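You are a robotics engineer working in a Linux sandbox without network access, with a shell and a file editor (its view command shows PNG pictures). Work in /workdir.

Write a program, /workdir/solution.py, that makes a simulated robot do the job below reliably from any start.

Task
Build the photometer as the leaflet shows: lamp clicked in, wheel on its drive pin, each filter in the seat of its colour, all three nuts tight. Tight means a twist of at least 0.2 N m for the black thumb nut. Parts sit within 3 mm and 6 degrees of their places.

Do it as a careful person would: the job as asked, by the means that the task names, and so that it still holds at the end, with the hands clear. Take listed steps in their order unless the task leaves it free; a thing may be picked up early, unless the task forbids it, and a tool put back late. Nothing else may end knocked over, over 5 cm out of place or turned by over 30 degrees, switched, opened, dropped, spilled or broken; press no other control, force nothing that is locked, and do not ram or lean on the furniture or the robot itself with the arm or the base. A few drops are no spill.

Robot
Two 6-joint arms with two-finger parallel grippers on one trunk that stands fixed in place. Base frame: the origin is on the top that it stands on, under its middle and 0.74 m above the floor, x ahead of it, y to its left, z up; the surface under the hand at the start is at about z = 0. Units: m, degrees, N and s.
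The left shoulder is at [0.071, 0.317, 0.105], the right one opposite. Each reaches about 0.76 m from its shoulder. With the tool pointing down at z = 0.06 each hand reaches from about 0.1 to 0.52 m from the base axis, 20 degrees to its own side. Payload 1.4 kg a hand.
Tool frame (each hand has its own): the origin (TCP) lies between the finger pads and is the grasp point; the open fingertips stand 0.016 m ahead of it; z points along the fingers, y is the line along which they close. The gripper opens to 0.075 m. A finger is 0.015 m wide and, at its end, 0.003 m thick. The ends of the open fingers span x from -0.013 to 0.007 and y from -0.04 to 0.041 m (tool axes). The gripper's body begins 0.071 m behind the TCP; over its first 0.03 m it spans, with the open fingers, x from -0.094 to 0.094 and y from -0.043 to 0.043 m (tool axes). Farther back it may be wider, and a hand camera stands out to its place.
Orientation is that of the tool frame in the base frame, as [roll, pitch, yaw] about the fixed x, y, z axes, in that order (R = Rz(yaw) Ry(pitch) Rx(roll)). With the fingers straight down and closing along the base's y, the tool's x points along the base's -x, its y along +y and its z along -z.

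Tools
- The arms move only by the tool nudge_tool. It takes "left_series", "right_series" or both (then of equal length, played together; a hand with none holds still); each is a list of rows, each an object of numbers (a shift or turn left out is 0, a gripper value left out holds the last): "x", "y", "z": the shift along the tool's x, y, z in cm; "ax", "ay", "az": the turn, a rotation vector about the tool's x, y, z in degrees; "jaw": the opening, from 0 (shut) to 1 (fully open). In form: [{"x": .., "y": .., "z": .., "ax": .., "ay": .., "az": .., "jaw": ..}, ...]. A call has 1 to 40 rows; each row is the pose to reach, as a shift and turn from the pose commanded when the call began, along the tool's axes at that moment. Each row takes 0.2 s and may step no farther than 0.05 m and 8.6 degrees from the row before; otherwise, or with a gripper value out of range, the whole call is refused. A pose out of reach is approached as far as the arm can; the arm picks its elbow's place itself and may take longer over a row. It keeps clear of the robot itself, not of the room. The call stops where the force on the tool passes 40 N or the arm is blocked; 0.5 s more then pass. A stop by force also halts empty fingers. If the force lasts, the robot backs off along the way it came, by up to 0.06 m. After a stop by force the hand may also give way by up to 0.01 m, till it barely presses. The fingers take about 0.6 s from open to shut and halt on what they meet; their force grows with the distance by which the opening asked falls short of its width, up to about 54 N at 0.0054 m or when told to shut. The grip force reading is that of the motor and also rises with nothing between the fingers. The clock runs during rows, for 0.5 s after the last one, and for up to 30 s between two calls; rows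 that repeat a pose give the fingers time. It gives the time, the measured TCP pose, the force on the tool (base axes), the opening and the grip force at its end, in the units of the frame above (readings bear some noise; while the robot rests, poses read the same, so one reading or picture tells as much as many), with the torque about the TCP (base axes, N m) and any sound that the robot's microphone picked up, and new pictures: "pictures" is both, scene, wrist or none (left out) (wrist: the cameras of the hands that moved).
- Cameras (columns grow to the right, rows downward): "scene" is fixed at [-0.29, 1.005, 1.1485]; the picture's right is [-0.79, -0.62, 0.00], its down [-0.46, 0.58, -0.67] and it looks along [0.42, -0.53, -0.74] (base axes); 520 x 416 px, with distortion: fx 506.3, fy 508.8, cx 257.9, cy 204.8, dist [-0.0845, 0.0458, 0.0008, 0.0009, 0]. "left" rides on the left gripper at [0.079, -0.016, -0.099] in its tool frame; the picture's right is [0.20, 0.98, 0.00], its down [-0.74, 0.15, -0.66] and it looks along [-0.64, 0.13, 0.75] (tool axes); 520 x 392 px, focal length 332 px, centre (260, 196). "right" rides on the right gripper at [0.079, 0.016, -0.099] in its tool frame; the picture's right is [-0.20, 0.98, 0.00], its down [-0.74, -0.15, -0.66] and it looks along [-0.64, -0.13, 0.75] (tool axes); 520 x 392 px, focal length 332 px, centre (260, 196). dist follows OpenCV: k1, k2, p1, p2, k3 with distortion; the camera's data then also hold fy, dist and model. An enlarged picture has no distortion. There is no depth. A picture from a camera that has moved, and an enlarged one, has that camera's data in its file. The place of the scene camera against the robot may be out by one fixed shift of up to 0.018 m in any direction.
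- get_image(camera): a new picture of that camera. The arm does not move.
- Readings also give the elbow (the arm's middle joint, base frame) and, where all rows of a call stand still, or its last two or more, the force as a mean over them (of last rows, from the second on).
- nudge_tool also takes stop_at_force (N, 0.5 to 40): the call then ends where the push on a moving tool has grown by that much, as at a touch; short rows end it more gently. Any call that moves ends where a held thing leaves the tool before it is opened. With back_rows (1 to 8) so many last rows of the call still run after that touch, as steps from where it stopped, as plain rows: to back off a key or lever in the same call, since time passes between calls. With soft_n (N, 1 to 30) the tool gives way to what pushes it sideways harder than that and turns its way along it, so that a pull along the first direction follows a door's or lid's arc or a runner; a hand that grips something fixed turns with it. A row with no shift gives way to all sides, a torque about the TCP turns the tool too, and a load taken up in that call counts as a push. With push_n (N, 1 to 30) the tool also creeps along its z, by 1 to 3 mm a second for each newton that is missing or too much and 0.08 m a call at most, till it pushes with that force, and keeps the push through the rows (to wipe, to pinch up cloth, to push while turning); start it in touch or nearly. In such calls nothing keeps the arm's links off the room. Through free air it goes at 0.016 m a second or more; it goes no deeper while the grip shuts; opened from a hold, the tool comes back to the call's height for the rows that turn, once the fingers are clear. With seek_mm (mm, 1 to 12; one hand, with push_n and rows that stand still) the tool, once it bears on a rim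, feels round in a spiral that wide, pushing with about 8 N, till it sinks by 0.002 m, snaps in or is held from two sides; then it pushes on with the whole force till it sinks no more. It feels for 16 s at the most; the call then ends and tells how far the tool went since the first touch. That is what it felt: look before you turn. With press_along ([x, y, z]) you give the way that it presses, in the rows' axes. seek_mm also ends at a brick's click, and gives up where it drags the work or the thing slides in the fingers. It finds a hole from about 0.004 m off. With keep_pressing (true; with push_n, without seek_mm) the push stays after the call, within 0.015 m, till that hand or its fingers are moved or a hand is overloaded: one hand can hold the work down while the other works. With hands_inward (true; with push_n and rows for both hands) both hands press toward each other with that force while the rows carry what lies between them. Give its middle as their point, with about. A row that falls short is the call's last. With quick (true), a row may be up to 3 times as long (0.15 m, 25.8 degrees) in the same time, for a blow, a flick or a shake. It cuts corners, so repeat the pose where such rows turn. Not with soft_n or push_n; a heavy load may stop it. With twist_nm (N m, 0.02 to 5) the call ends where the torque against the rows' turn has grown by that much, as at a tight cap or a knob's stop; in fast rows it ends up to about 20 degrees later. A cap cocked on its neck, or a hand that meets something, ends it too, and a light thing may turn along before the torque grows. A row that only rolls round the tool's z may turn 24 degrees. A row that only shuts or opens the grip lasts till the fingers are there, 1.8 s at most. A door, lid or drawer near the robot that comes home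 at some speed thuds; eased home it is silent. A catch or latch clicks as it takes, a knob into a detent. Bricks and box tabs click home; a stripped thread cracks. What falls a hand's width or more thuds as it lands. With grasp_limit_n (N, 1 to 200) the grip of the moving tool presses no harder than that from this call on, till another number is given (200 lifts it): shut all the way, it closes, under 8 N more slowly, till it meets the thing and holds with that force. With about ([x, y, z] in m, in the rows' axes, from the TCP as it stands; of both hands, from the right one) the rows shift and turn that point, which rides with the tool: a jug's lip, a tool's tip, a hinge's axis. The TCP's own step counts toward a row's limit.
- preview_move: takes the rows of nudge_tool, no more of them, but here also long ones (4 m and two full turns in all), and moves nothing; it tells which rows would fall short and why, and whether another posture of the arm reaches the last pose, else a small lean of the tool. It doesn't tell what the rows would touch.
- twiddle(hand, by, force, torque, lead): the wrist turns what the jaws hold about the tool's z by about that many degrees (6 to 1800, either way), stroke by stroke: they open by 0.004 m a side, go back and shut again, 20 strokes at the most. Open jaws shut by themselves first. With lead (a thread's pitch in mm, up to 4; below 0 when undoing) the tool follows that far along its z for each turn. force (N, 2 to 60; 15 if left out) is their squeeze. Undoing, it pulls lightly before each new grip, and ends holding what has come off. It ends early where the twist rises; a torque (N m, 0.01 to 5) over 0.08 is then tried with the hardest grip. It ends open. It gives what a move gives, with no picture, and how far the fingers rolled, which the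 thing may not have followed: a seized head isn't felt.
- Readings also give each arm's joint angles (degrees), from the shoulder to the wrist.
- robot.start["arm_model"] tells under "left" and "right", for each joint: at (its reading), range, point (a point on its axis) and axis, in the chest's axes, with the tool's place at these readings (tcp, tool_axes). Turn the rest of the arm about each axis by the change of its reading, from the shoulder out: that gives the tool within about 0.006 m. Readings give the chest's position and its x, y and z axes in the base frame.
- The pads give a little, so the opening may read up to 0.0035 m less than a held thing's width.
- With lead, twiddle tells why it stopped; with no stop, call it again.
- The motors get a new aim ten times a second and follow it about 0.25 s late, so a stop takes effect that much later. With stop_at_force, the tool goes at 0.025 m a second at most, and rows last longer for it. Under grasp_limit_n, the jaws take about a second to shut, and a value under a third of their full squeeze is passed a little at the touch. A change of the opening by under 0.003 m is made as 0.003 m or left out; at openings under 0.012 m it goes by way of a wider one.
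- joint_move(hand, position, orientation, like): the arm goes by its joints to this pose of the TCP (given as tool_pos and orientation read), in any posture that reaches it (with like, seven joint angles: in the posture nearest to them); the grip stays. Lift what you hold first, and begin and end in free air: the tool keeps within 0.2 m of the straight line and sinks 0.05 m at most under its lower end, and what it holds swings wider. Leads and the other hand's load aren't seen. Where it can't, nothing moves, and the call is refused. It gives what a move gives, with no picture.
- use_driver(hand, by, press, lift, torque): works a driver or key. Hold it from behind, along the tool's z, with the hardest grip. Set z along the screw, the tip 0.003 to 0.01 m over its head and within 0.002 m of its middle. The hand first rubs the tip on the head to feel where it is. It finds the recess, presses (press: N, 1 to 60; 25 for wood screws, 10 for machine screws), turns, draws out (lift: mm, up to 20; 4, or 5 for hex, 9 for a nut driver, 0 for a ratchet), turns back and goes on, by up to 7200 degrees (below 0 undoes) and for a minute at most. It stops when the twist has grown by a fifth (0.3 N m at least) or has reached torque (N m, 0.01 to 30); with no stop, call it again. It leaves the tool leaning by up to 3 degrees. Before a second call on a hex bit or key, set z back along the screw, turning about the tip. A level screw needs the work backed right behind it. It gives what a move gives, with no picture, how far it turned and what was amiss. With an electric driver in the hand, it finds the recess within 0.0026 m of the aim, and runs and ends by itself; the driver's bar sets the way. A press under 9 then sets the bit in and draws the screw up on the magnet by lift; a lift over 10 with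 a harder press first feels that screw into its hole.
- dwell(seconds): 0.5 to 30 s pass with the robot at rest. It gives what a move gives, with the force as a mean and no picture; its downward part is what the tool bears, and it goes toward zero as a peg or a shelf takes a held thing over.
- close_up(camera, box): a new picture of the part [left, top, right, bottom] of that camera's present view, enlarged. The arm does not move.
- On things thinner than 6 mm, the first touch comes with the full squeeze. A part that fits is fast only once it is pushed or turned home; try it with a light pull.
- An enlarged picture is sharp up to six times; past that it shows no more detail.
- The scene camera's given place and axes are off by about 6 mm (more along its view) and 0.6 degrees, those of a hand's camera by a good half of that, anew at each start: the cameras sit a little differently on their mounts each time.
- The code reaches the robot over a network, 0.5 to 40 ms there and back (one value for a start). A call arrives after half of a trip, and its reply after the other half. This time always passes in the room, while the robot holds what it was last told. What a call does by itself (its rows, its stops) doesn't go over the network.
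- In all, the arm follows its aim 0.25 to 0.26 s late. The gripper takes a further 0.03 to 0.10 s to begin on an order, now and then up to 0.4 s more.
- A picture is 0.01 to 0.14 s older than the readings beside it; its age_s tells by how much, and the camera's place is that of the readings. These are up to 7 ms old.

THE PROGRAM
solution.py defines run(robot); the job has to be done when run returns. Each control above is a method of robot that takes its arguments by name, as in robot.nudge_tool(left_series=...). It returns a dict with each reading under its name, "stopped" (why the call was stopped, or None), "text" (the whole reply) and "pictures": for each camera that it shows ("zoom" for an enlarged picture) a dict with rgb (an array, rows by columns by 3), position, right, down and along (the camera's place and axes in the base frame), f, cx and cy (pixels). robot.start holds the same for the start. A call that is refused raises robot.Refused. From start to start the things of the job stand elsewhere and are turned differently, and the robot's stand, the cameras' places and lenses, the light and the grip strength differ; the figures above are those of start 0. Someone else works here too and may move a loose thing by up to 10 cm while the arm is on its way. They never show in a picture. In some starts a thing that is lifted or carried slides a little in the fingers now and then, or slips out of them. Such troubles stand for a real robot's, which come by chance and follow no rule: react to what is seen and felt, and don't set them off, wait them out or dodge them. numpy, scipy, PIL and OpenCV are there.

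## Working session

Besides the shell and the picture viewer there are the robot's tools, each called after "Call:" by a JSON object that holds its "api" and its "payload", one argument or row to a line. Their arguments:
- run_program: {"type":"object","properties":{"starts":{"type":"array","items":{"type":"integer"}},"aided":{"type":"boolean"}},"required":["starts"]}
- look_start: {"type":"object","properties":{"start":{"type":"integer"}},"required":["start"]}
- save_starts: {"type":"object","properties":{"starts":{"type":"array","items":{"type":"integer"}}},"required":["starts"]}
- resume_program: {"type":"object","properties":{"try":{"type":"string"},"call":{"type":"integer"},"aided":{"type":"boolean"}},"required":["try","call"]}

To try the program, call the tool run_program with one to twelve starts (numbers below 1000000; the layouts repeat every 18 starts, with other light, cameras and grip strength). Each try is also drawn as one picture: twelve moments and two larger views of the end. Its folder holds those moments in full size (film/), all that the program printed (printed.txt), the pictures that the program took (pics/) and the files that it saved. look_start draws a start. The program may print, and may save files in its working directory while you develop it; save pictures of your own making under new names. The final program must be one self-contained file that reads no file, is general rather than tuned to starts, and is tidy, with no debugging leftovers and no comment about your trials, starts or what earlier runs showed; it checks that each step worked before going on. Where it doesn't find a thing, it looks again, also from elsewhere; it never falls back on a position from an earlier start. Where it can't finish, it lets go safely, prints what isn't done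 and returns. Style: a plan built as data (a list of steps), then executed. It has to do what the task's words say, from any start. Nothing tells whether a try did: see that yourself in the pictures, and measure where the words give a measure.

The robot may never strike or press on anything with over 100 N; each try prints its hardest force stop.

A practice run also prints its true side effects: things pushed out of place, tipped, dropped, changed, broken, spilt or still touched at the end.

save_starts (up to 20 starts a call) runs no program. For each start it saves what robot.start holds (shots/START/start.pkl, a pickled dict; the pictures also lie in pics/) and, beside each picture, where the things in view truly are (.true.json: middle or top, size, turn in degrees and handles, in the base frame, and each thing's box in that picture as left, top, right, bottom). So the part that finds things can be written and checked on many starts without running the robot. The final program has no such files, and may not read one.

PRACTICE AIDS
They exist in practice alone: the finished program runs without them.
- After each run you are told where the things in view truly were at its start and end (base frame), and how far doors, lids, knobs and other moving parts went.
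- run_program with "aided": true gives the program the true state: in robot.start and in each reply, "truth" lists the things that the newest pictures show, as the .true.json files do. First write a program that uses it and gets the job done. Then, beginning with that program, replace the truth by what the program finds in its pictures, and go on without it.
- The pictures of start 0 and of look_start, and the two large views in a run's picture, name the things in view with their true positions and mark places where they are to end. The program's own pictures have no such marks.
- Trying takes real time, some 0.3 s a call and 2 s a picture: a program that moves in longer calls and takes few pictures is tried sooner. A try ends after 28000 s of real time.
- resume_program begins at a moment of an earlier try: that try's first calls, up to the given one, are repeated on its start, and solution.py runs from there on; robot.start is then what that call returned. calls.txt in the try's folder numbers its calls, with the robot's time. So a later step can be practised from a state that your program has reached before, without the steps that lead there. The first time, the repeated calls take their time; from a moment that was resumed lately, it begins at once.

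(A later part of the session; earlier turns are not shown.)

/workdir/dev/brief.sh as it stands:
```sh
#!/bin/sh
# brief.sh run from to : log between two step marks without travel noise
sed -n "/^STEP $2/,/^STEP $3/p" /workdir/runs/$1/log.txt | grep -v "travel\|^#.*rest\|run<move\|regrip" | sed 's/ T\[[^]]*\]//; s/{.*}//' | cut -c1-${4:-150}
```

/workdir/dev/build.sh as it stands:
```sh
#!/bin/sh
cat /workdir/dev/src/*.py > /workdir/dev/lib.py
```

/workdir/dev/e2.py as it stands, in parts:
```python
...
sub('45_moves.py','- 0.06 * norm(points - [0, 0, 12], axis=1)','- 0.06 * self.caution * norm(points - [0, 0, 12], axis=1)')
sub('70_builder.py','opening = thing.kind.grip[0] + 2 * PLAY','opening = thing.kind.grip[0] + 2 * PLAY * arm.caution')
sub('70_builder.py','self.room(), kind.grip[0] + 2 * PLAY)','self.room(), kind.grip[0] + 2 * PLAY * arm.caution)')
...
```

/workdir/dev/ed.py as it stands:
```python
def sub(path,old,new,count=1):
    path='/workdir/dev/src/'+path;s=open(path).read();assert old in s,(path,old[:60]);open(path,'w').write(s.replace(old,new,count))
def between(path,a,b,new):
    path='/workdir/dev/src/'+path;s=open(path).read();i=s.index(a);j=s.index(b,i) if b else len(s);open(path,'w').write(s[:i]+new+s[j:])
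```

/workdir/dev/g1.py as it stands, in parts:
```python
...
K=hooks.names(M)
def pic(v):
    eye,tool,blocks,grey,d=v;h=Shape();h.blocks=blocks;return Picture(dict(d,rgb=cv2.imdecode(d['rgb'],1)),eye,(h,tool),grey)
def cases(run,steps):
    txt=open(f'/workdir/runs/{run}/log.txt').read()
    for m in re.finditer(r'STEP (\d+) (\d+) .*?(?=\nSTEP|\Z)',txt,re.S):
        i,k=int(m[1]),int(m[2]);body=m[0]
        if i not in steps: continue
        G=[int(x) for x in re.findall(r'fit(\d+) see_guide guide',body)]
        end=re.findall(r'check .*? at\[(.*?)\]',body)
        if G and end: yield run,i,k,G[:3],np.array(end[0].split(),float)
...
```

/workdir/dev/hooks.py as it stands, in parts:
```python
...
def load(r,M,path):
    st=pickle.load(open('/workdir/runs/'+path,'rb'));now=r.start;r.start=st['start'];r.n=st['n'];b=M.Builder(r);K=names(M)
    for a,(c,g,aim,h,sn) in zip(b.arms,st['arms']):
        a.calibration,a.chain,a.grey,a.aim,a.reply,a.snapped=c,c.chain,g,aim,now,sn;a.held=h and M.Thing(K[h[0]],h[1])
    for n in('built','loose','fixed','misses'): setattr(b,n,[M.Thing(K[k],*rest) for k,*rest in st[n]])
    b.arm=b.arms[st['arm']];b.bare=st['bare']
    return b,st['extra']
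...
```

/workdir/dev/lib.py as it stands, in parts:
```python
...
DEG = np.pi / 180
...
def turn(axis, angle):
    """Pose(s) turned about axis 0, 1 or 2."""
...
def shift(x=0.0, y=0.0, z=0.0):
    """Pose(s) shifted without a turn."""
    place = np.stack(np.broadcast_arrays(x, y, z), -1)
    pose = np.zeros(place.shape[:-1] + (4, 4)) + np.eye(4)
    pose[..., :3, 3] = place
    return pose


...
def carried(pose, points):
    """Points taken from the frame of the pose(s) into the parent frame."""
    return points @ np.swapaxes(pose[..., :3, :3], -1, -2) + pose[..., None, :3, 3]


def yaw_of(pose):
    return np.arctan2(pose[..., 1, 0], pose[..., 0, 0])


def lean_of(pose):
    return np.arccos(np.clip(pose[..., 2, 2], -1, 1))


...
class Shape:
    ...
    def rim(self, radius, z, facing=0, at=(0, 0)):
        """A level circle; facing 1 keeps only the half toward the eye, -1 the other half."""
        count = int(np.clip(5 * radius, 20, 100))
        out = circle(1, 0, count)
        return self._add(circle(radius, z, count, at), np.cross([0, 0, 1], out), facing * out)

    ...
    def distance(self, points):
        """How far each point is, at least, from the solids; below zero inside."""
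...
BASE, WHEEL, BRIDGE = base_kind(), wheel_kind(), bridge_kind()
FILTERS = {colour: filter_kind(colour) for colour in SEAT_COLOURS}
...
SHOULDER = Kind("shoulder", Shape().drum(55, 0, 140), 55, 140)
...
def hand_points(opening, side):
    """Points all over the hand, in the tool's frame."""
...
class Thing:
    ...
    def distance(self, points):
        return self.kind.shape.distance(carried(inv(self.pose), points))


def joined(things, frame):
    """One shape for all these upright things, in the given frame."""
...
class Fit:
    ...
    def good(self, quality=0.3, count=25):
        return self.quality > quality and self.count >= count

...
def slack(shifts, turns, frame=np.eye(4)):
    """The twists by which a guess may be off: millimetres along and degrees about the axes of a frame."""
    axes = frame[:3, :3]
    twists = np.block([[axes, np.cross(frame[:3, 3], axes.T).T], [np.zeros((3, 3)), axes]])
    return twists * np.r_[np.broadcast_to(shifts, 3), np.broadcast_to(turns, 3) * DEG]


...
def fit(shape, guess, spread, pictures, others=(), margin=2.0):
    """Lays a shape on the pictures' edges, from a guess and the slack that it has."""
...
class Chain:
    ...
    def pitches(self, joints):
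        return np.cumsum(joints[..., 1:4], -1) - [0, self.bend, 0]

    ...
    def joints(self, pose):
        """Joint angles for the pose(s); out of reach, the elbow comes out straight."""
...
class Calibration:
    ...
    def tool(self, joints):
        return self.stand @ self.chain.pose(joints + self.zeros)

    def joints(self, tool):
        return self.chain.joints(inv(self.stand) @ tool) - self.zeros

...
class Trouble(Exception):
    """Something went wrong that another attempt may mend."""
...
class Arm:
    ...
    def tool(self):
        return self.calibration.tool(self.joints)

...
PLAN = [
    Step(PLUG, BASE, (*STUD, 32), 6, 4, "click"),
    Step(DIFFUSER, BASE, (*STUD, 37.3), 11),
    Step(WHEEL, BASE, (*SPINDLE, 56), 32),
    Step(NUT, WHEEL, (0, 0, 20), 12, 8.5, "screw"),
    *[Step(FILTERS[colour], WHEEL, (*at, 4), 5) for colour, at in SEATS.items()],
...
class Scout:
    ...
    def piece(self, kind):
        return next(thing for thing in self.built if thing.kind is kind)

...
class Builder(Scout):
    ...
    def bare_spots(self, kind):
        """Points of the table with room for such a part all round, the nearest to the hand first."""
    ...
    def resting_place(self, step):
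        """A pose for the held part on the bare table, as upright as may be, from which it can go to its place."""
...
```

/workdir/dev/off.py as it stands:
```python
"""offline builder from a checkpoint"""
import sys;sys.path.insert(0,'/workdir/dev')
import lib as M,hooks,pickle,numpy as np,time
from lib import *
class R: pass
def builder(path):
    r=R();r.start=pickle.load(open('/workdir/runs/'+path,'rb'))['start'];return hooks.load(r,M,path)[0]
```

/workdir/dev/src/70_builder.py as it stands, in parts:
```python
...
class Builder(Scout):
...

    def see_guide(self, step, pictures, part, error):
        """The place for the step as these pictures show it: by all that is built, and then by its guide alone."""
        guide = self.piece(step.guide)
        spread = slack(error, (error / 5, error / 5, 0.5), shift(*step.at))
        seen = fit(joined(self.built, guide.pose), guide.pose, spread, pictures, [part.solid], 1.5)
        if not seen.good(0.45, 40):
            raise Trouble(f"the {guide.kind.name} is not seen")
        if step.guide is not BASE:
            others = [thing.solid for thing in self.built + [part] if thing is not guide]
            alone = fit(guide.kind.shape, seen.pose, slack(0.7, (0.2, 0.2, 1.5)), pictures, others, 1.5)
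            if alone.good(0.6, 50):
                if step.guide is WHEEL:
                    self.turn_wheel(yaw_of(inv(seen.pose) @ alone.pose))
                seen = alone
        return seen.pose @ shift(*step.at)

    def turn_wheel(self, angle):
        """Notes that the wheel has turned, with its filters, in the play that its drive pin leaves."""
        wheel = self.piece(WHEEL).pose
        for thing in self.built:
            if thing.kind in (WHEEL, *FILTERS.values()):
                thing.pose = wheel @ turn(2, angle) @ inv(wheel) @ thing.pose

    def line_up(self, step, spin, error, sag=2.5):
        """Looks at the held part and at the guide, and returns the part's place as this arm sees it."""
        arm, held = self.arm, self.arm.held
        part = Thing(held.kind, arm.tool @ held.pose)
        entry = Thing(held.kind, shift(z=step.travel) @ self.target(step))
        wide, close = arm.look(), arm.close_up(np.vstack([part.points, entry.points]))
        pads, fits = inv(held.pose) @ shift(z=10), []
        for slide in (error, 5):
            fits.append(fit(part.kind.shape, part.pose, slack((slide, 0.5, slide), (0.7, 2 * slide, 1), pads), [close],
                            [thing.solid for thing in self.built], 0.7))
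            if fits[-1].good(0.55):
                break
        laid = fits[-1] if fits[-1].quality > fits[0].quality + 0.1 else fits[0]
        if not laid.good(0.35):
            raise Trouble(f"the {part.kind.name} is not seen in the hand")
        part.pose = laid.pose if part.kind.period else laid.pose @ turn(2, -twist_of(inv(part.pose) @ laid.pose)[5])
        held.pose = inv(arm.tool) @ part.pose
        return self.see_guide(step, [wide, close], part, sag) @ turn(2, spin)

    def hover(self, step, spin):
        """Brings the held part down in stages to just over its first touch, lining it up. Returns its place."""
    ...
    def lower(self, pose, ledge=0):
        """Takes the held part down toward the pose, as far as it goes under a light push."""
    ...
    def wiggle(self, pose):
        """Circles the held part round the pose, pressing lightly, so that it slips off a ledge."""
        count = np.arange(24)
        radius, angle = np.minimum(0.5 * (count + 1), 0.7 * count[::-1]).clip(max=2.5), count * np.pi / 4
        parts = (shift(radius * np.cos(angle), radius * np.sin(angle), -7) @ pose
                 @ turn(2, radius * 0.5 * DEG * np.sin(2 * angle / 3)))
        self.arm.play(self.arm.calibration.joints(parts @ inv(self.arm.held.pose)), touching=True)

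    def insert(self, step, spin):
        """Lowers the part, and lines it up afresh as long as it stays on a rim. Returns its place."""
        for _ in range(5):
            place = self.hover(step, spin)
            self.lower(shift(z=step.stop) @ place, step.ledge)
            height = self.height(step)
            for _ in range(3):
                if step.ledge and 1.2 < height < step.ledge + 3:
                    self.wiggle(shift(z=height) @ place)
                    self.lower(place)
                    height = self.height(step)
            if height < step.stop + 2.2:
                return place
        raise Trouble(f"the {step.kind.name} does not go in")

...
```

```bash
cd /workdir/dev; python - <<'EOF'
from ed import *
between('70_builder.py','    def see_guide(self','    def line_up','''    def see_guide(self, step, pictures, part, error):
        """The place for the step as these pictures show it: by all that is built, then by what holds together."""
        guide, at = self.piece(step.guide), shift(*step.at)
        frame, spread = guide.pose, slack(error, (error / 5, error / 5, 0.5), at)
        seen = fit(joined(self.built, frame), frame, spread, pictures, [part.solid], 1.5)
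        if not seen.good(0.45, 40):
            raise Trouble(f"the {guide.kind.name} is not seen")

        def refit(group, count):
            others = [thing.solid for thing in self.built + [part] if thing not in group]
            laid = fit(joined(group, frame), seen.pose, slack(0.8, (0.2, 0.2, 1.5), inv(frame) @ group[0].pose),
                       pictures, others, 1.5)
            return laid if laid.good(0.6, count) else None

        turning = [thing for thing in self.built if thing.kind in (WHEEL, *FILTERS.values())]
        if turning:
            wheel, rest = refit(turning[:1], 50), refit([thing for thing in self.built if thing not in turning], 150)
            if wheel and rest:
                turned = turning[0].pose @ turn(2, 0.7 * yaw_of(inv(rest.pose) @ wheel.pose)) @ inv(turning[0].pose)
                for thing in turning:
                    thing.pose = turned @ thing.pose
            seen = (wheel if step.guide is WHEEL else rest) or seen
        if step.guide is BRIDGE:
            seen = refit([guide], 50) or seen
        return seen.pose @ at

''')
between('70_builder.py','''        for _ in range(5):
            place = self.hover''','''        raise Trouble(f"the {step.kind.name} does not go in")''','''        for count in range(5):
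            place = self.hover(step, spin)
            self.lower(shift(z=step.stop) @ place, step.ledge)
            height = self.height(step)
            for wiggles in range(3):
                on_ledge = step.ledge and 1.2 < height < step.ledge + 3
                if on_ledge or count >= 2 and not wiggles and height > step.stop + 2.2:
                    self.wiggle(shift(z=height) @ place)
                    self.lower(shift(z=step.stop) @ place)
                    height = self.height(step)
            if height < step.stop + 2.2:
                return place
''')
sub('70_builder.py','so that it slips off a ledge."""','so that it slips off a ledge or a rim."""')
EOF
sh build.sh; cat > g2.py <<'EOF'
from g1 import *
def one(c):
    run,i,k,G,end=c;b=builder(f'{run}/ck/{i}_{k}.pkl');step=PLAN[i];line=f'{run[-2:]} {i}.{k}'
    for g in G[:3]:
        _,guess,spread,P,others,margin=pickle.load(open(f'/workdir/runs/{run}/ov/{g}.pkl','rb'));P=[pic(v) for v in P];part=Thing(K[others[0][0]],others[0][1])
        guide=b.piece(step.guide);y=yaw_of(b.piece(WHEEL).pose);t=time.time()
        line+=f' | {np.round(b.see_guide(step,P,part,2.5)[:3,3]-end,1)} d{(yaw_of(b.piece(WHEEL).pose)-y)/DEG:.1f} {time.time()-t:.1f}s'
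    return line
if __name__=='__main__':
    txt=open('/workdir/runs/035_start83/log.txt').read();C=[]
    for m in re.finditer(r'STEP (\d+) (\d+) .*?(?=\nSTEP|\Z)',txt,re.S):
        if m[1]=='16' and m[2]!='0': C.append(('035_start83',16,int(m[2]),[int(x) for x in re.findall(r'fit(\d+) see_guide guide',m[0])],np.array([261,184.2,88])))
    C+=list(cases('035_start83',range(3,12)))
    for l in Pool(2).imap(one,C): print(l)
EOF
python g2.py; ./brief.sh 035_start83 "13 1" "14 0" 130 | grep -v "see_guide\|run<run\|set_fingers\|checkpoint"
```

```text
83 16.1 | [1.  1.8 0.2] d-0.9 1.4s | [1.5 1.5 0.1] d-0.2 1.4s | [ 1.2  1.2 -0.8] d-0.1 1.4s
83 16.2 | [0.9 0.9 0.5] d-1.1 1.4s | [ 0.7  1.  -0.1] d-0.0 1.4s | [ 0.5  0.2 -0.7] d-0.1 1.4s
83 16.3 | [1.2 1.6 0.1] d-0.9 1.4s | [ 1.4  1.1 -0.1] d-0.2 1.4s | [ 0.4  0.2 -1. ] d-0.1 1.4s
83 16.4 | [1.2 1.7 0. ] d-0.9 1.4s | [ 1.2  1.7 -0.3] d-0.3 1.4s | [ 0.8  0.7 -0.1] d0.0 1.3s
83 16.5 | [0.9 1.  0.2] d-1.0 1.3s | [ 1.1  0.8 -0. ] d-0.1 1.3s | [ 0.5  0.5 -0.3] d-0.0 1.5s
83 16.6 | [1.1 1.6 0.2] d-0.9 1.4s | [1.3 1.7 0.1] d-0.2 1.4s | [ 1.1  1.  -0.1] d-0.0 1.5s
83 16.7 | [-0.6  1.  -1.7] d-0.7 1.4s | [ 0.5 -0.1 -1.3] d-0.3 1.4s | [ 0.1 -0.3 -0.9] d-0.1 1.4s
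83 16.8 | [ 0.7  0.5 -0. ] d-0.8 1.4s | [ 0.7  0.5 -0.1] d-0.2 1.5s | [0.9 1.3 0.2] d0.0 1.4s
83 3.1 | [-0.4 -0.8 -0.5] d-0.1 0.9s | [ 0.4 -0.9 -1.1] d-0.0 1.0s | [ 0.3 -0.3 -0.9] d0.0 1.0s
83 4.0 | [ 1.4 -0.6 -0.5] d-0.1 0.9s | [ 1.5 -0.7 -0.7] d-0.0 1.0s | [ 0.6 -0.5 -0.9] d-0.6 1.1s
83 5.0 | [ 0.9  0.2 -0.5] d-0.0 1.0s | [ 1.   0.4 -1.1] d0.0 1.0s | [ 0.8  0.7 -1.5] d-0.1 1.1s
83 6.0 | [-0.  -0.8 -0.4] d-0.0 0.9s | [ 0.3 -0.4 -0.7] d-0.0 1.0s | [ 0.2  0.2 -1.4] d-0.1 1.0s
83 7.0 | [ 0.8  1.2 -1. ] d-0.8 1.0s | [ 0.7  0.7 -0.6] d-0.2 1.0s | [ 1.   0.8 -1.3] d0.1 1.0s
83 8.0 | [ 0.3  0.3 -0. ] d-0.4 1.3s | [ 0.2  0.1 -0.2] d-0.1 1.1s | [ 0.3 -0.1 -0.9] d-0.0 1.2s
83 9.1 | [ 1.1  0.4 -0.8] d0.0 1.1s | [ 1.1  0.8 -1. ] d0.0 1.3s | [ 0.9 -0.4 -0.6] d0.0 1.1s
83 10.0 | [-0.3 -0.5 -0.7] d-0.5 1.3s | [-0.4 -0.2 -0.8] d-0.3 1.2s | [-0.2  0.3 -1.1] d-0.1 1.3s
83 11.0 | [ 1.6 -0.4 -1.1] d-0.6 1.2s | [ 1.5 -1.  -1.5] d-0.1 0.8s | [ 1.1 -0.6 -1.5] d-0.5 0.8s
STEP 13 1 spacer
#689 1039s l lower<set_down 4 p[268.2 -16.9  40.7] F[-0.4  2.5  1.8] o16.6 
#690 1040s l let_go<set_down 1 p[268.1 -17.9  41.3] F[ 0.   2.6 -0.3] o16.6 
  rec273 spacer 1p q0.80 n61 lead[273.9  -9.7  24.9] mid[272.6 -11.   24.7] lean0 1s
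  rec274 spacer 2p q0.83 n96 lead[273.9  -9.7  24.9] mid[272.3  -4.7  22.1] lean8 2s
  rec275 spacer 3p q0.80 n156 lead[273.9  -9.7  24.9] mid[272.8  -7.3  23.1] lean6 4s
  fit276 measure spacer q0.72 n127 at[271.6 -11.9   0.4] d[-1.8 -6.8  1.1  0.1  0.3  0. ]
  fit277 measure spacer q0.75 n127 at[271.6 -11.8   0.8] d[-0.1  0.   0.4 -0.1  0.5 -0. ]
  fit278 measure spacer q0.82 n128 at[271.2 -12.4   0.2] d[-0.4 -0.6 -0.6 -0.1  0.4 -0. ]
#721 1104s l run<convey 16 p[265.4 174.5 169.5] F[ 4.  -1.5  2.2] o28.6 
#722 1106s l run<convey 1 p[264.4 174.8 169.6] F[ 3.6 -1.2  3.3] o0.0 
SABOTAGE spacer 16 18 [259.8 182.1 117.7]
!! 13 1 Trouble('dropped on purpose') run<convey<attempt
STEP 13 2 spacer
#723 1107s l let_go<attempt 1 p[264.7 175.3 169.7] F[ 1.1 -0.4 -0.8] o0.0 
  rec279 spacer 1p q0.41 n28 lead[261.9 184.4  56. ] mid[251.4 220.5  41.4] lean69 1s
  rec280 spacer 2p q0.42 n68 lead[261.9 184.4  56. ] mid[229.  213.   11.5] lean110 2s
  rec281 spacer 3p q0.38 n103 lead[261.9 184.4  56. ] mid[252.4 219.3  37.5] lean88 4s
  rec282 spacer 1p q0.67 n36 lead[259.6 182.3 141.7] mid[267.4 177.2 143.6] lean156 1s
  rec283 spacer 2p q0.65 n66 lead[259.6 182.3 141.7] mid[282.2 123.9  41.7] lean90 2s
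  rec284 spacer 3p q0.69 n126 lead[259.6 182.3 141.7] mid[281.4 123.7  41.7] lean90 4s
  fit285 measure spacer q0.59 n75 at[286.1  99.   41.3] d[ 0.5 -1.  -0.3 -0.7 -0.2 -0. ]
  fit286 measure spacer q0.76 n75 at[286.2  99.   41.2] d[ 0.1 -0.1 -0.  -0.  -0.1 -0. ]
  fit287 measure spacer q0.60 n40 at[286.4  99.1  42.1] d[ 0.3  0.1  0.9 -0.1 -0.2 -0. ]
STEP 13 3 spacer
#765 1187s l lower<set_down 8 p[180.  140.2  56.5] F[-0.3  1.1  2.4] o16.8  left hand out of reach, approached as far as the arm c
#766 1187s l lower<set_down 7 p[180.  140.1  56.5] F[-0.2 -0.4  1.5] o16.8  left hand out of reach, approached as far as the arm c
#767 1188s l lower<set_down 7 p[180.  140.2  56.5] F[-0.9  0.3  1. ] o16.8  left hand out of reach, approached as far as the arm c
#768 1189s l let_go<set_down 1 p[180.  140.2  56.4] F[0.9 0.5 1.9] o16.8 
  rec288 spacer 1p q0.78 n47 lead[186.3 145.   44.8] mid[200.3 150.    9.3] lean90 1s
  rec289 spacer 2p q0.77 n101 lead[186.3 145.   44.8] mid[201.1 149.6   9.9] lean90 3s
  rec290 spacer 3p q0.73 n155 lead[186.3 145.   44.8] mid[201.4 149.5   9.8] lean90 5s
  fit291 measure spacer q0.33 n129 at[179.2 141.4   8.7] d[ 0.6 -0.6 -1.2 -8.2  3.6  0. ]
!! 13 3 Trouble('the spacer is not where it was') lose<look_round<take<attempt
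STEP 13 4 spacer
  rec292 spacer 1p q0.76 n50 lead[201.4 149.5   9.8] mid[202.4 150.3   9.4] lean90 1s
  rec293 spacer 2p q0.77 n103 lead[201.4 149.5   9.8] mid[202.6 150.    9.7] lean90 3s
  rec294 spacer 3p q0.74 n160 lead[201.4 149.5   9.8] mid[202.4 149.8   9.6] lean90 5s
  fit295 measure spacer q0.57 n130 at[176.3 139.8   5.7] d[-3.3 -2.5 -4.   6.3  2.2  0. ]
  fit296 measure spacer q0.48 n130 at[176.8 140.2   6.1] d[ 0.4  0.4  0.4 -1.3 -0.5  0. ]
  fit297 measure spacer q0.29 n130 at[177.4 140.6   7.9] d[ 0.6  0.5  1.8 -0.9 -0.1 -0. ]
!! 13 4 Trouble('the spacer is not where it was') lose<look_closely<take<attempt
STEP 13 5 spacer
  rec298 spacer 1p q0.77 n51 lead[199.5 147.5   3.8] mid[202.3 149.7   8.7] lean90 1s
  rec299 spacer 2p q0.67 n98 lead[199.5 147.5   3.8] mid[201.9 149.7   9.3] lean90 3s
  rec300 spacer 3p q0.72 n146 lead[199.5 147.5   3.8] mid[201.8 149.3   9.4] lean90 5s
  fit301 measure spacer q0.78 n127 at[225.1 156.2   9.6] d[ 0.4 -0.6  0.3  0.6 -0.4 -0. ]
  fit302 measure spacer q0.87 n127 at[224.7 156.    9.7] d[-0.4 -0.2  0.1 -0.2  0.1 -0. ]
  fit303 measure spacer q0.84 n125 at[224.6 156.    9.5] d[-0.  -0.1 -0.2 -0.   0.1 -0. ]
STEP 13 6 spacer
#831 1322s l lower<set_down 5 p[171.4 135.8  47.3] F[-0.2  0.3  1.5] o16.8  left hand out of reach, approached as far as the arm c
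#832 1323s l lower<set_down 5 p[171.4 135.8  47.3] F[-0.3 -0.2  2.1] o16.8  left hand out of reach, approached as far as the arm c
#833 1324s l lower<set_down 5 p[171.4 135.8  47.3] F[-0.4  0.2  2.2] o16.8  left hand out of reach, approached as far as the arm c
#834 1325s l let_go<set_down 1 p[171.4 135.9  47.3] F[-0.1  0.5  1.3] o16.8 
  rec304 spacer 1p q0.78 n53 lead[181.5 140.4  34.5] mid[180.  139.5  25.3] lean0 1s
  rec305 spacer 2p q0.75 n110 lead[181.5 140.4  34.5] mid[180.5 139.9  24.6] lean0 3s
  rec306 spacer 3p q0.80 n168 lead[181.5 140.4  34.5] mid[180.5 140.   25. ] lean0 6s
  fit307 measure spacer q0.75 n126 at[180.5 139.6   0.2] d[ 0.  -0.3 -0.8  0.1 -0.1  0. ]
  fit308 measure spacer q0.88 n126 at[180.5 139.6   1.1] d[ 0.   0.   0.9 -0.2  0.1  0. ]
  fit309 measure spacer q0.77 n126 at[180.4 139.2   0.8] d[-0.1 -0.4 -0.3 -0.2  0.1 -0. ]
  fit310 line_up spacer q0.79 n87 at[261.  185.2 112.5] d[-0.5 -0.6 -0.  -0.3  0.   0. ]
  fit312 line_up spacer q0.78 n87 at[259.5 180.7 108.5] d[-0. -0. -0. -0. -0.  0.]
#870 1381s l lower<insert 20 p[264.7 175.   81.5] F[-2.2 -3.2 14.2] o16.8 
  fit314 line_up spacer q0.64 n51 at[262.1 184.8  31.5] d[-0.6 -0.3 -0.4 -0.1  0.5 -0. ]
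#873 1382s l let_go<attempt 1 p[265.2 175.3  82. ] F[-5.2 -3.2  6.5] o16.8 
  fit317 check spacer q0.81 n97 at[261.8 183.5  32.8] d[ 1.1 -0.6  1.2 -0.1  1.2 -0. ]
STEP 14 0 bridge
```

```bash
cd /workdir/runs; grep -h "of reach" 035_*/log.txt | cut -c1-330 | sed 's/ F\[.*o[0-9.]* //' ; cd 035_start83; python - <<'EOF'
import cv2,numpy as np
ims=[cv2.imread(f'ov/{k}.jpg') for k in (291,296,297,301,302,303)]
cv2.imwrite('/workdir/v/a.png',np.vstack([np.hstack(ims[:3]),np.hstack(ims[3:])]))
EOF
```

```text
#762 1184s l run<run 22 p[179.3 140.5  56.7] left hand out of reach, approached as far as the arm can: row 21 (row 21: the arm would meet the robot's body; short by 0.007 m and 0.0 degrees)
#763 1185s l run<run 3 p[179.3 140.3  56.6] left hand out of reach, approached as far as the arm can: row 1 (row 1: the arm would meet the robot's body; short by 0.006 m and 1.0 degrees)
#764 1186s l run<run 3 p[179.3 140.4  56.6] left hand out of reach, approached as far as the arm can: row 1 (row 1: the arm would meet the robot's body; short by 0.007 m and 1.0 degrees)
#765 1187s l lower<set_down 8 p[180.  140.2  56.5]{'stop_at_force': 16} left hand out of reach, approached as far as the arm can: row 2 (row 2: the arm would meet the robot's body; short by 0.004 m and 1.0 degrees)
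#766 1187s l lower<set_down 7 p[180.  140.1  56.5]{'stop_at_force': 16} left hand out of reach, approached as far as the arm can: row 1 (row 1: the arm would meet the robot's body; short by 0.004 m and 1.0 degrees)
#767 1188s l lower<set_down 7 p[180.  140.2  56.5]{'stop_at_force': 16} left hand out of reach, approached as far as the arm can: row 1 (row 1: the arm would meet the robot's body; short by 0.005 m and 1.0 degrees)
#829 1321s l run<run 2 p[171.4 136.   47.5] left hand out of reach, approached as far as the arm can: row 1 (row 1: the arm would meet the robot's body; short by 0.004 m and 1.0 degrees)
#830 1322s l run<run 2 p[171.4 135.8  47.3] left hand out of reach, approached as far as the arm can: row 1 (row 1: the arm would meet the robot's body; short by 0.004 m and 1.0 degrees)
#831 1322s l lower<set_down 5 p[171.4 135.8  47.3]{'stop_at_force': 16} left hand out of reach, approached as far as the arm can: row 2 (row 2: the arm would meet the robot's body; short by 0.005 m and 1.0 degrees)
#832 1323s l lower<set_down 5 p[171.4 135.8  47.3]{'stop_at_force': 16} left hand out of reach, approached as far as the arm can: row 1 (row 1: the arm would meet the robot's body; short by 0.003 m and 1.0 degrees)
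#833 1324s l lower<set_down 5 p[171.4 135.8  47.3]{'stop_at_force': 16} left hand out of reach, approached as far as the arm can: row 1 (row 1: the arm would meet the robot's body; short by 0.004 m and 1.0 degrees)
#711 1075s r run<run 38 p[ 201.6 -358.1   63.1] right hand out of reach, approached as far as the arm can: row 36 (row 36: the arm would meet the robot's body; short by 0.007 m and 0.0 degrees)
#712 1076s r run<run 3 p[ 201.7 -358.3   63. ] right hand out of reach, approached as far as the arm can: row 1 (row 1: the arm would meet the robot's body; short by 0.008 m and 1.0 degrees)
#713 1077s r run<run 3 p[ 201.7 -358.3   63. ] right hand out of reach, approached as far as the arm can: row 1 (row 1: the arm would meet the robot's body; short by 0.007 m and 1.0 degrees)
#714 1078s r lower<set_down 8 p[ 201.7 -358.3   63. ]{'stop_at_force': 16} right hand out of reach, approached as far as the arm can: row 1 (row 1: the arm would meet the robot's body; short by 0.003 m and 1.0 degrees)
#715 1078s r lower<set_down 8 p[ 201.7 -358.3   62.9]{'stop_at_force': 16} right hand out of reach, approached as far as the arm can: row 2 (row 2: the arm would meet the robot's body; short by 0.006 m and 1.0 degrees)
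#716 1080s r lower<set_down 8 p[ 201.7 -358.2   62.9]{'stop_at_force': 16} right hand out of reach, approached as far as the arm can: row 2 (row 2: the arm would meet the robot's body; short by 0.006 m and 1.0 degrees)
```

View /workdir/v/a.png

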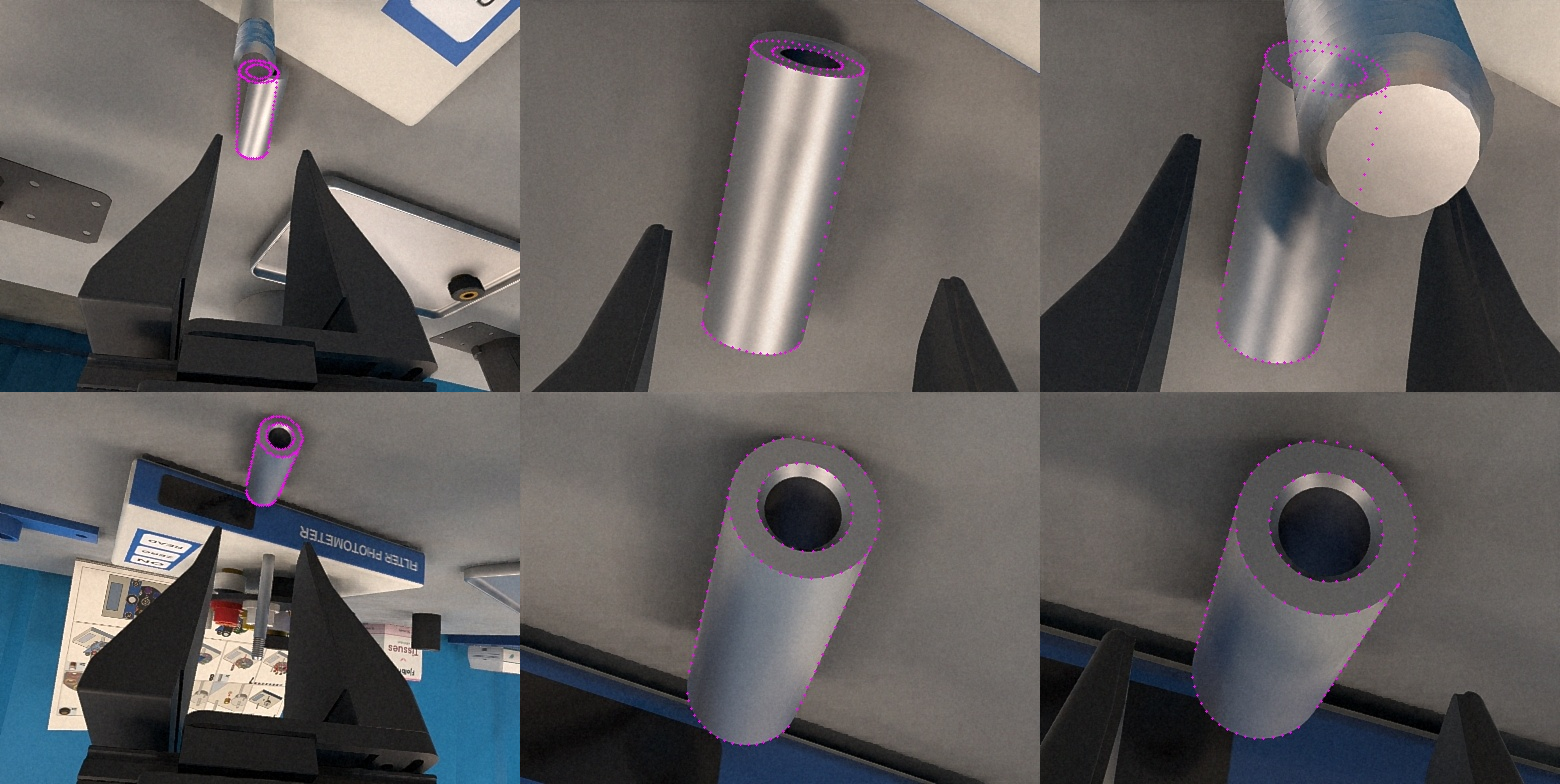

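```bash
cd /workdir/dev; cat > h1.py <<'EOF'
from off import *
for run,ck in (('035_start83','13_3'),('035_start83','13_6'),('035_start84','13_2'),('035_start84','13_4'),('035_start84','18_2'),('035_start81','17_2')):
    b=builder(f'{run}/ck/{ck}.pkl');a=b.arm
    if not a.held: print(run,ck,'none');continue
    step=PLAN[int(ck.split('_')[0])]
    T=a.aim;a.reply=dict(a.reply,**{a.side+'_tool_pos':T[:3,3]/1000,a.side+'_orientation':Rotation.from_matrix(T[:3,:3]).as_euler('xyz',degrees=True),a.side+'_opening':.017})
    p=b.resting_place(step);tool=p@inv(a.held.pose);q=a.calibration.joints(tool);H=carried(tool,hand_points(25,a.side))
    wrist=(tool@shift(*-a.chain.tip))[:3,3];pit=a.chain.pitches(q)
    sh=[t for t in b.fixed if t.kind is SHOULDER][a.side=='right']
    print(run,ck,a.side,tool[:3,3].round(),(q/DEG).round(),'tilt',round(180-lean_of(tool)/DEG),'gap',sh.distance(H).min().round(),H[sh.distance(H).argmin()].round(),'low',H[:,2].min().round(),'wrist',wrist.round(),norm(wrist[:2]-a.chain.axis).round(),'lean',round(lean_of(p)/DEG))
print(a.chain.links,a.chain.shoulder,a.chain.tip)
EOF
python h1.py
```

```text
035_start83 13_3 left [274.  21.  44.] [-77.  25. 111.  48. -42.  82.] tilt 45 gap 237.0 [159.  25.  38.] low 16.0 wrist [134. -29. 131.] 338.0 lean 20
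035_start83 13_6 left [265.  18.  44.] [-78.  26. 110.  50. -41.  80.] tilt 45 gap 237.0 [160.  26.  91.] low 16.0 wrist [126. -33. 131.] 339.0 lean 5
035_start84 13_2 right [ 194. -165.   42.] [ 90.   1. 145.  56.  41. -62.] tilt 45 gap 75.0 [ 100. -177.   57.] low 14.0 wrist [  54. -114.  128.] 186.0 lean 40
035_start84 13_4 right [ 198. -482.   32.] [-16.   5. 140.  51.  38. -71.] tilt 40 gap 112.0 [ 206. -381.   87.] low 13.0 wrist [ 268. -360.  131.] 216.0 lean 65
035_start84 18_2 right [116.  40.  33.] [ 55.  23. 116.  48. -40.  85.] tilt 40 gap 224.0 [196. -56.  27.] low 14.0 wrist [238. -31. 132.] 323.0 lean 95
035_start81 17_2 right [ 427. -271.   49.] [-12.   6. 130.  13. -45. -48.] tilt 55 gap 199.0 [ 305. -369.   36.] low 18.0 wrist [ 356. -356.  180.] 301.0 lean 30
[264.  252.2  74. ] (np.float64(20.000249998437525), np.float64(104.89999999999999)) [ 44.   -0.  166.3]
```

```bash
cd /workdir/dev; sed -i 's/^for run,ck in (\(.*\)):$/for caution in (.65,.35):\n  for run,ck in (\1):/; s/    step=PLAN\[int/    a.caution=caution;step=PLAN[int/' h1.py; python h1.py; grep -n -B3 -A3 "#711 " ../runs/035_start84/log.txt | cut -c1-140
```

```text
035_start83 13_3 left [274.  21.  44.] [-77.  25. 111.  48. -42.  82.] tilt 45 gap 237.0 [159.  25.  38.] low 16.0 wrist [134. -29. 131.] 338.0 lean 20
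035_start83 13_6 left [265.  18.  44.] [-78.  26. 110.  50. -41.  80.] tilt 45 gap 237.0 [160.  26.  91.] low 16.0 wrist [126. -33. 131.] 339.0 lean 5
035_start84 13_2 right [ 194. -165.   42.] [ 90.   1. 145.  56.  41. -62.] tilt 45 gap 75.0 [ 100. -177.   57.] low 14.0 wrist [  54. -114.  128.] 186.0 lean 40
035_start84 13_4 right [ 198. -482.   32.] [-16.   5. 140.  51.  38. -71.] tilt 40 gap 112.0 [ 206. -381.   87.] low 13.0 wrist [ 268. -360.  131.] 216.0 lean 65
035_start84 18_2 right [116.  40.  33.] [ 55.  23. 116.  48. -40.  85.] tilt 40 gap 224.0 [196. -56.  27.] low 14.0 wrist [238. -31. 132.] 323.0 lean 95
035_start81 17_2 right [ 427. -271.   49.] [-12.   6. 130.  13. -45. -48.] tilt 55 gap 199.0 [ 305. -369.   36.] low 18.0 wrist [ 356. -356.  180.] 301.0 lean 30
035_start83 13_3 left [274.  21.  44.] [-77.  25. 111.  48. -42.  82.] tilt 45 gap 237.0 [159.  25.  38.] low 16.0 wrist [134. -29. 131.] 338.0 lean 20
035_start83 13_6 left [265.  18.  44.] [-78.  26. 110.  50. -41.  80.] tilt 45 gap 237.0 [160.  26.  91.] low 16.0 wrist [126. -33. 131.] 339.0 lean 5
035_start84 13_2 right [ 194. -165.   42.] [ 90.   1. 145.  56.  41. -62.] tilt 45 gap 75.0 [ 100. -177.   57.] low 14.0 wrist [  54. -114.  128.] 186.0 lean 40
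035_start84 13_4 right [ 198. -482.   32.] [-16.   5. 140.  51.  38. -71.] tilt 40 gap 112.0 [ 206. -381.   87.] low 13.0 wrist [ 268. -360.  131.] 216.0 lean 65
035_start84 18_2 right [116.  40.  33.] [ 55.  23. 116.  48. -40.  85.] tilt 40 gap 224.0 [196. -56.  27.] low 14.0 wrist [238. -31. 132.] 323.0 lean 95
035_start81 17_2 right [ 427. -271.   49.] [-12.   6. 130.  13. -45. -48.] tilt 55 gap 199.0 [ 305. -369.   36.] low 18.0 wrist [ 356. -356.  180.] 301.0 lean 30
[264.  252.2  74. ] (np.float64(20.000249998437525), np.float64(104.89999999999999)) [ 44.   -0.  166.3]
740-#710 1054s r set_fingers<take 1 p[ 181.5 -365.2   27.3] F[ 0.  -0.3  2.2] T[-0.04, -0.02, 0.06] o17.2 {'grasp_limit_n': 40}
741-== checkpoint 13_3 call 710 t=1054 wall=1539
742-STEP 13 3 spacer
743:#711 1075s r run<run 38 p[ 201.6 -358.1   63.1] F[ 1.2 -0.2  1.9] T[0.06, 0.04, -0.01] o17.2  right hand out of reach, approached as far
744-#712 1076s r run<run 3 p[ 201.7 -358.3   63. ] F[1.6 0.7 0.9] T[0.0, 0.11, 0.02] o17.2  right hand out of reach, approached as far as th
745-#713 1077s r run<run 3 p[ 201.7 -358.3   63. ] F[1.4 0.5 1.2] T[0.01, 0.12, 0.01] o17.2  right hand out of reach, approached as far as t
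746-#714 1078s r lower<set_down 8 p[ 201.7 -358.3   63. ] F[0.6 0.7 1.3] T[0.03, 0.08, -0.03] o17.2 {'stop_at_force': 16} right hand out of 
```

```bash
cd /workdir/dev; cat > h1.py <<'EOF'
from off import *
for run,ck,spot in (('035_start83','13_3',(180,150)),('035_start83','13_6',(180,140)),('035_start84','13_3',(210,-360))):
    b=builder(f'{run}/ck/{ck}.pkl');a=b.arm
    step=PLAN[int(ck.split('_')[0])]
    T=a.aim;a.reply=dict(a.reply,**{a.side+'_tool_pos':T[:3,3]/1000,a.side+'_orientation':Rotation.from_matrix(T[:3,:3]).as_euler('xyz',degrees=True),a.side+'_opening':.017})
    S=b.bare_spots(step.kind);S=S[np.argsort(norm(S[:,:2]-spot,axis=1))[:1]];b.bare_spots=lambda k:S
    p=b.resting_place(step);tool=p@inv(a.held.pose);q=a.calibration.joints(tool);H=carried(tool,hand_points(25,a.side))
    wrist=(tool@shift(*-a.chain.tip))[:3,3];pit=a.chain.pitches(q)
    sh=[t for t in b.fixed if t.kind is SHOULDER][a.side=='right']
    print(run,ck,a.side,tool[:3,3].round(),(q/DEG).round(),'tilt',round(180-lean_of(tool)/DEG),'gap',sh.distance(H).min().round(),H[sh.distance(H).argmin()].round(),'low',H[:,2].min().round(),'wrist',wrist.round(),norm(wrist[:2]-a.chain.axis).round(),'lean',round(lean_of(p)/DEG))
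    print('  pole',b.fixed[0].distance(H).min(),b.fixed[0].distance(wrist[None]))
EOF
python h1.py
```

```text
035_start83 13_3 left [184. 141.  44.] [-94.   5. 139.  55. -37.  60.] tilt 45 gap 94.0 [109. 160.  80.] low 16.0 wrist [ 44.  91. 131.] 210.0 lean 20
  pole 21.247389881893454 [58.9]
035_start83 13_6 left [175. 139.  44.] [-99.  -0. 145.  51. -39.  66.] tilt 45 gap 81.0 [ 84. 166. 102.] low 16.0 wrist [ 29. 113. 131.] 190.0 lean 5
  pole 34.260893406999 [74.7]
035_start84 13_3 right [ 208. -371.   45.] [-62. -28. 151.  62. -50. -91.] tilt 50 gap 38.0 [ 114. -376.  102.] low 25.0 wrist [ 122. -421.  185.] 136.0 lean 10
  pole 330.43328944973194 [386.2]
```

```bash
cd /workdir; ls; ls dev dev/src; wc -l dev/src/*
```

```text
dev
pics
runs
shots
solution.py
start0
v
dev:
__pycache__
a.txt
a_.py
an1.py
an2.py
b.txt
ba.py
ba_base.py
ba_parts.py
ba_parts2.py
base_fit.pkl
basefits.pkl
brief.sh
build.sh
cal7.pkl
calfits.pkl
colours.pkl
common.py
drive_solution.py
ds.py
e1.py
e2.py
ed.py
f1.py
f2.py
f3.py
f3_new.txt
f3_old.txt
f4.py
fd.py
foot.py
fposes.pkl
full.py
g1.py
g2.py
h1.py
hooks.py
ins.py
k1.py
kin0.py
lib.py
maximg.pkl
mont.py
off.py
refit.py
spots.pkl
src
src_v1
src_v2
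src_v3
st.py
survcal.pkl
sv.py
t1.py
t10.py
t11.py
t12.py
t13.py
t14.py
t15.py
t16.py
t17.py
t18.py
t18d.py
t19.py
t2.py
t3.py
t4.py
t5.py
t6.py
t7.py
t8.py
t9.py
truth.pkl
x0.py
x1.py
x2.py
x3.py
x4.py
x5.py

dev/src:
00_head.py
10_geometry.py
20_things.py
30_vision.py
35_finding.py
40_arm.py
45_moves.py
50_plan.py
60_builder.py
70_builder.py
90_run.py
   21 dev/src/00_head.py
  154 dev/src/10_geometry.py
  221 dev/src/20_things.py
  281 dev/src/30_vision.py
  204 dev/src/35_finding.py
  126 dev/src/40_arm.py
  258 dev/src/45_moves.py
   79 dev/src/50_plan.py
  195 dev/src/60_builder.py
  343 dev/src/70_builder.py
   39 dev/src/90_run.py
 1921 total
```

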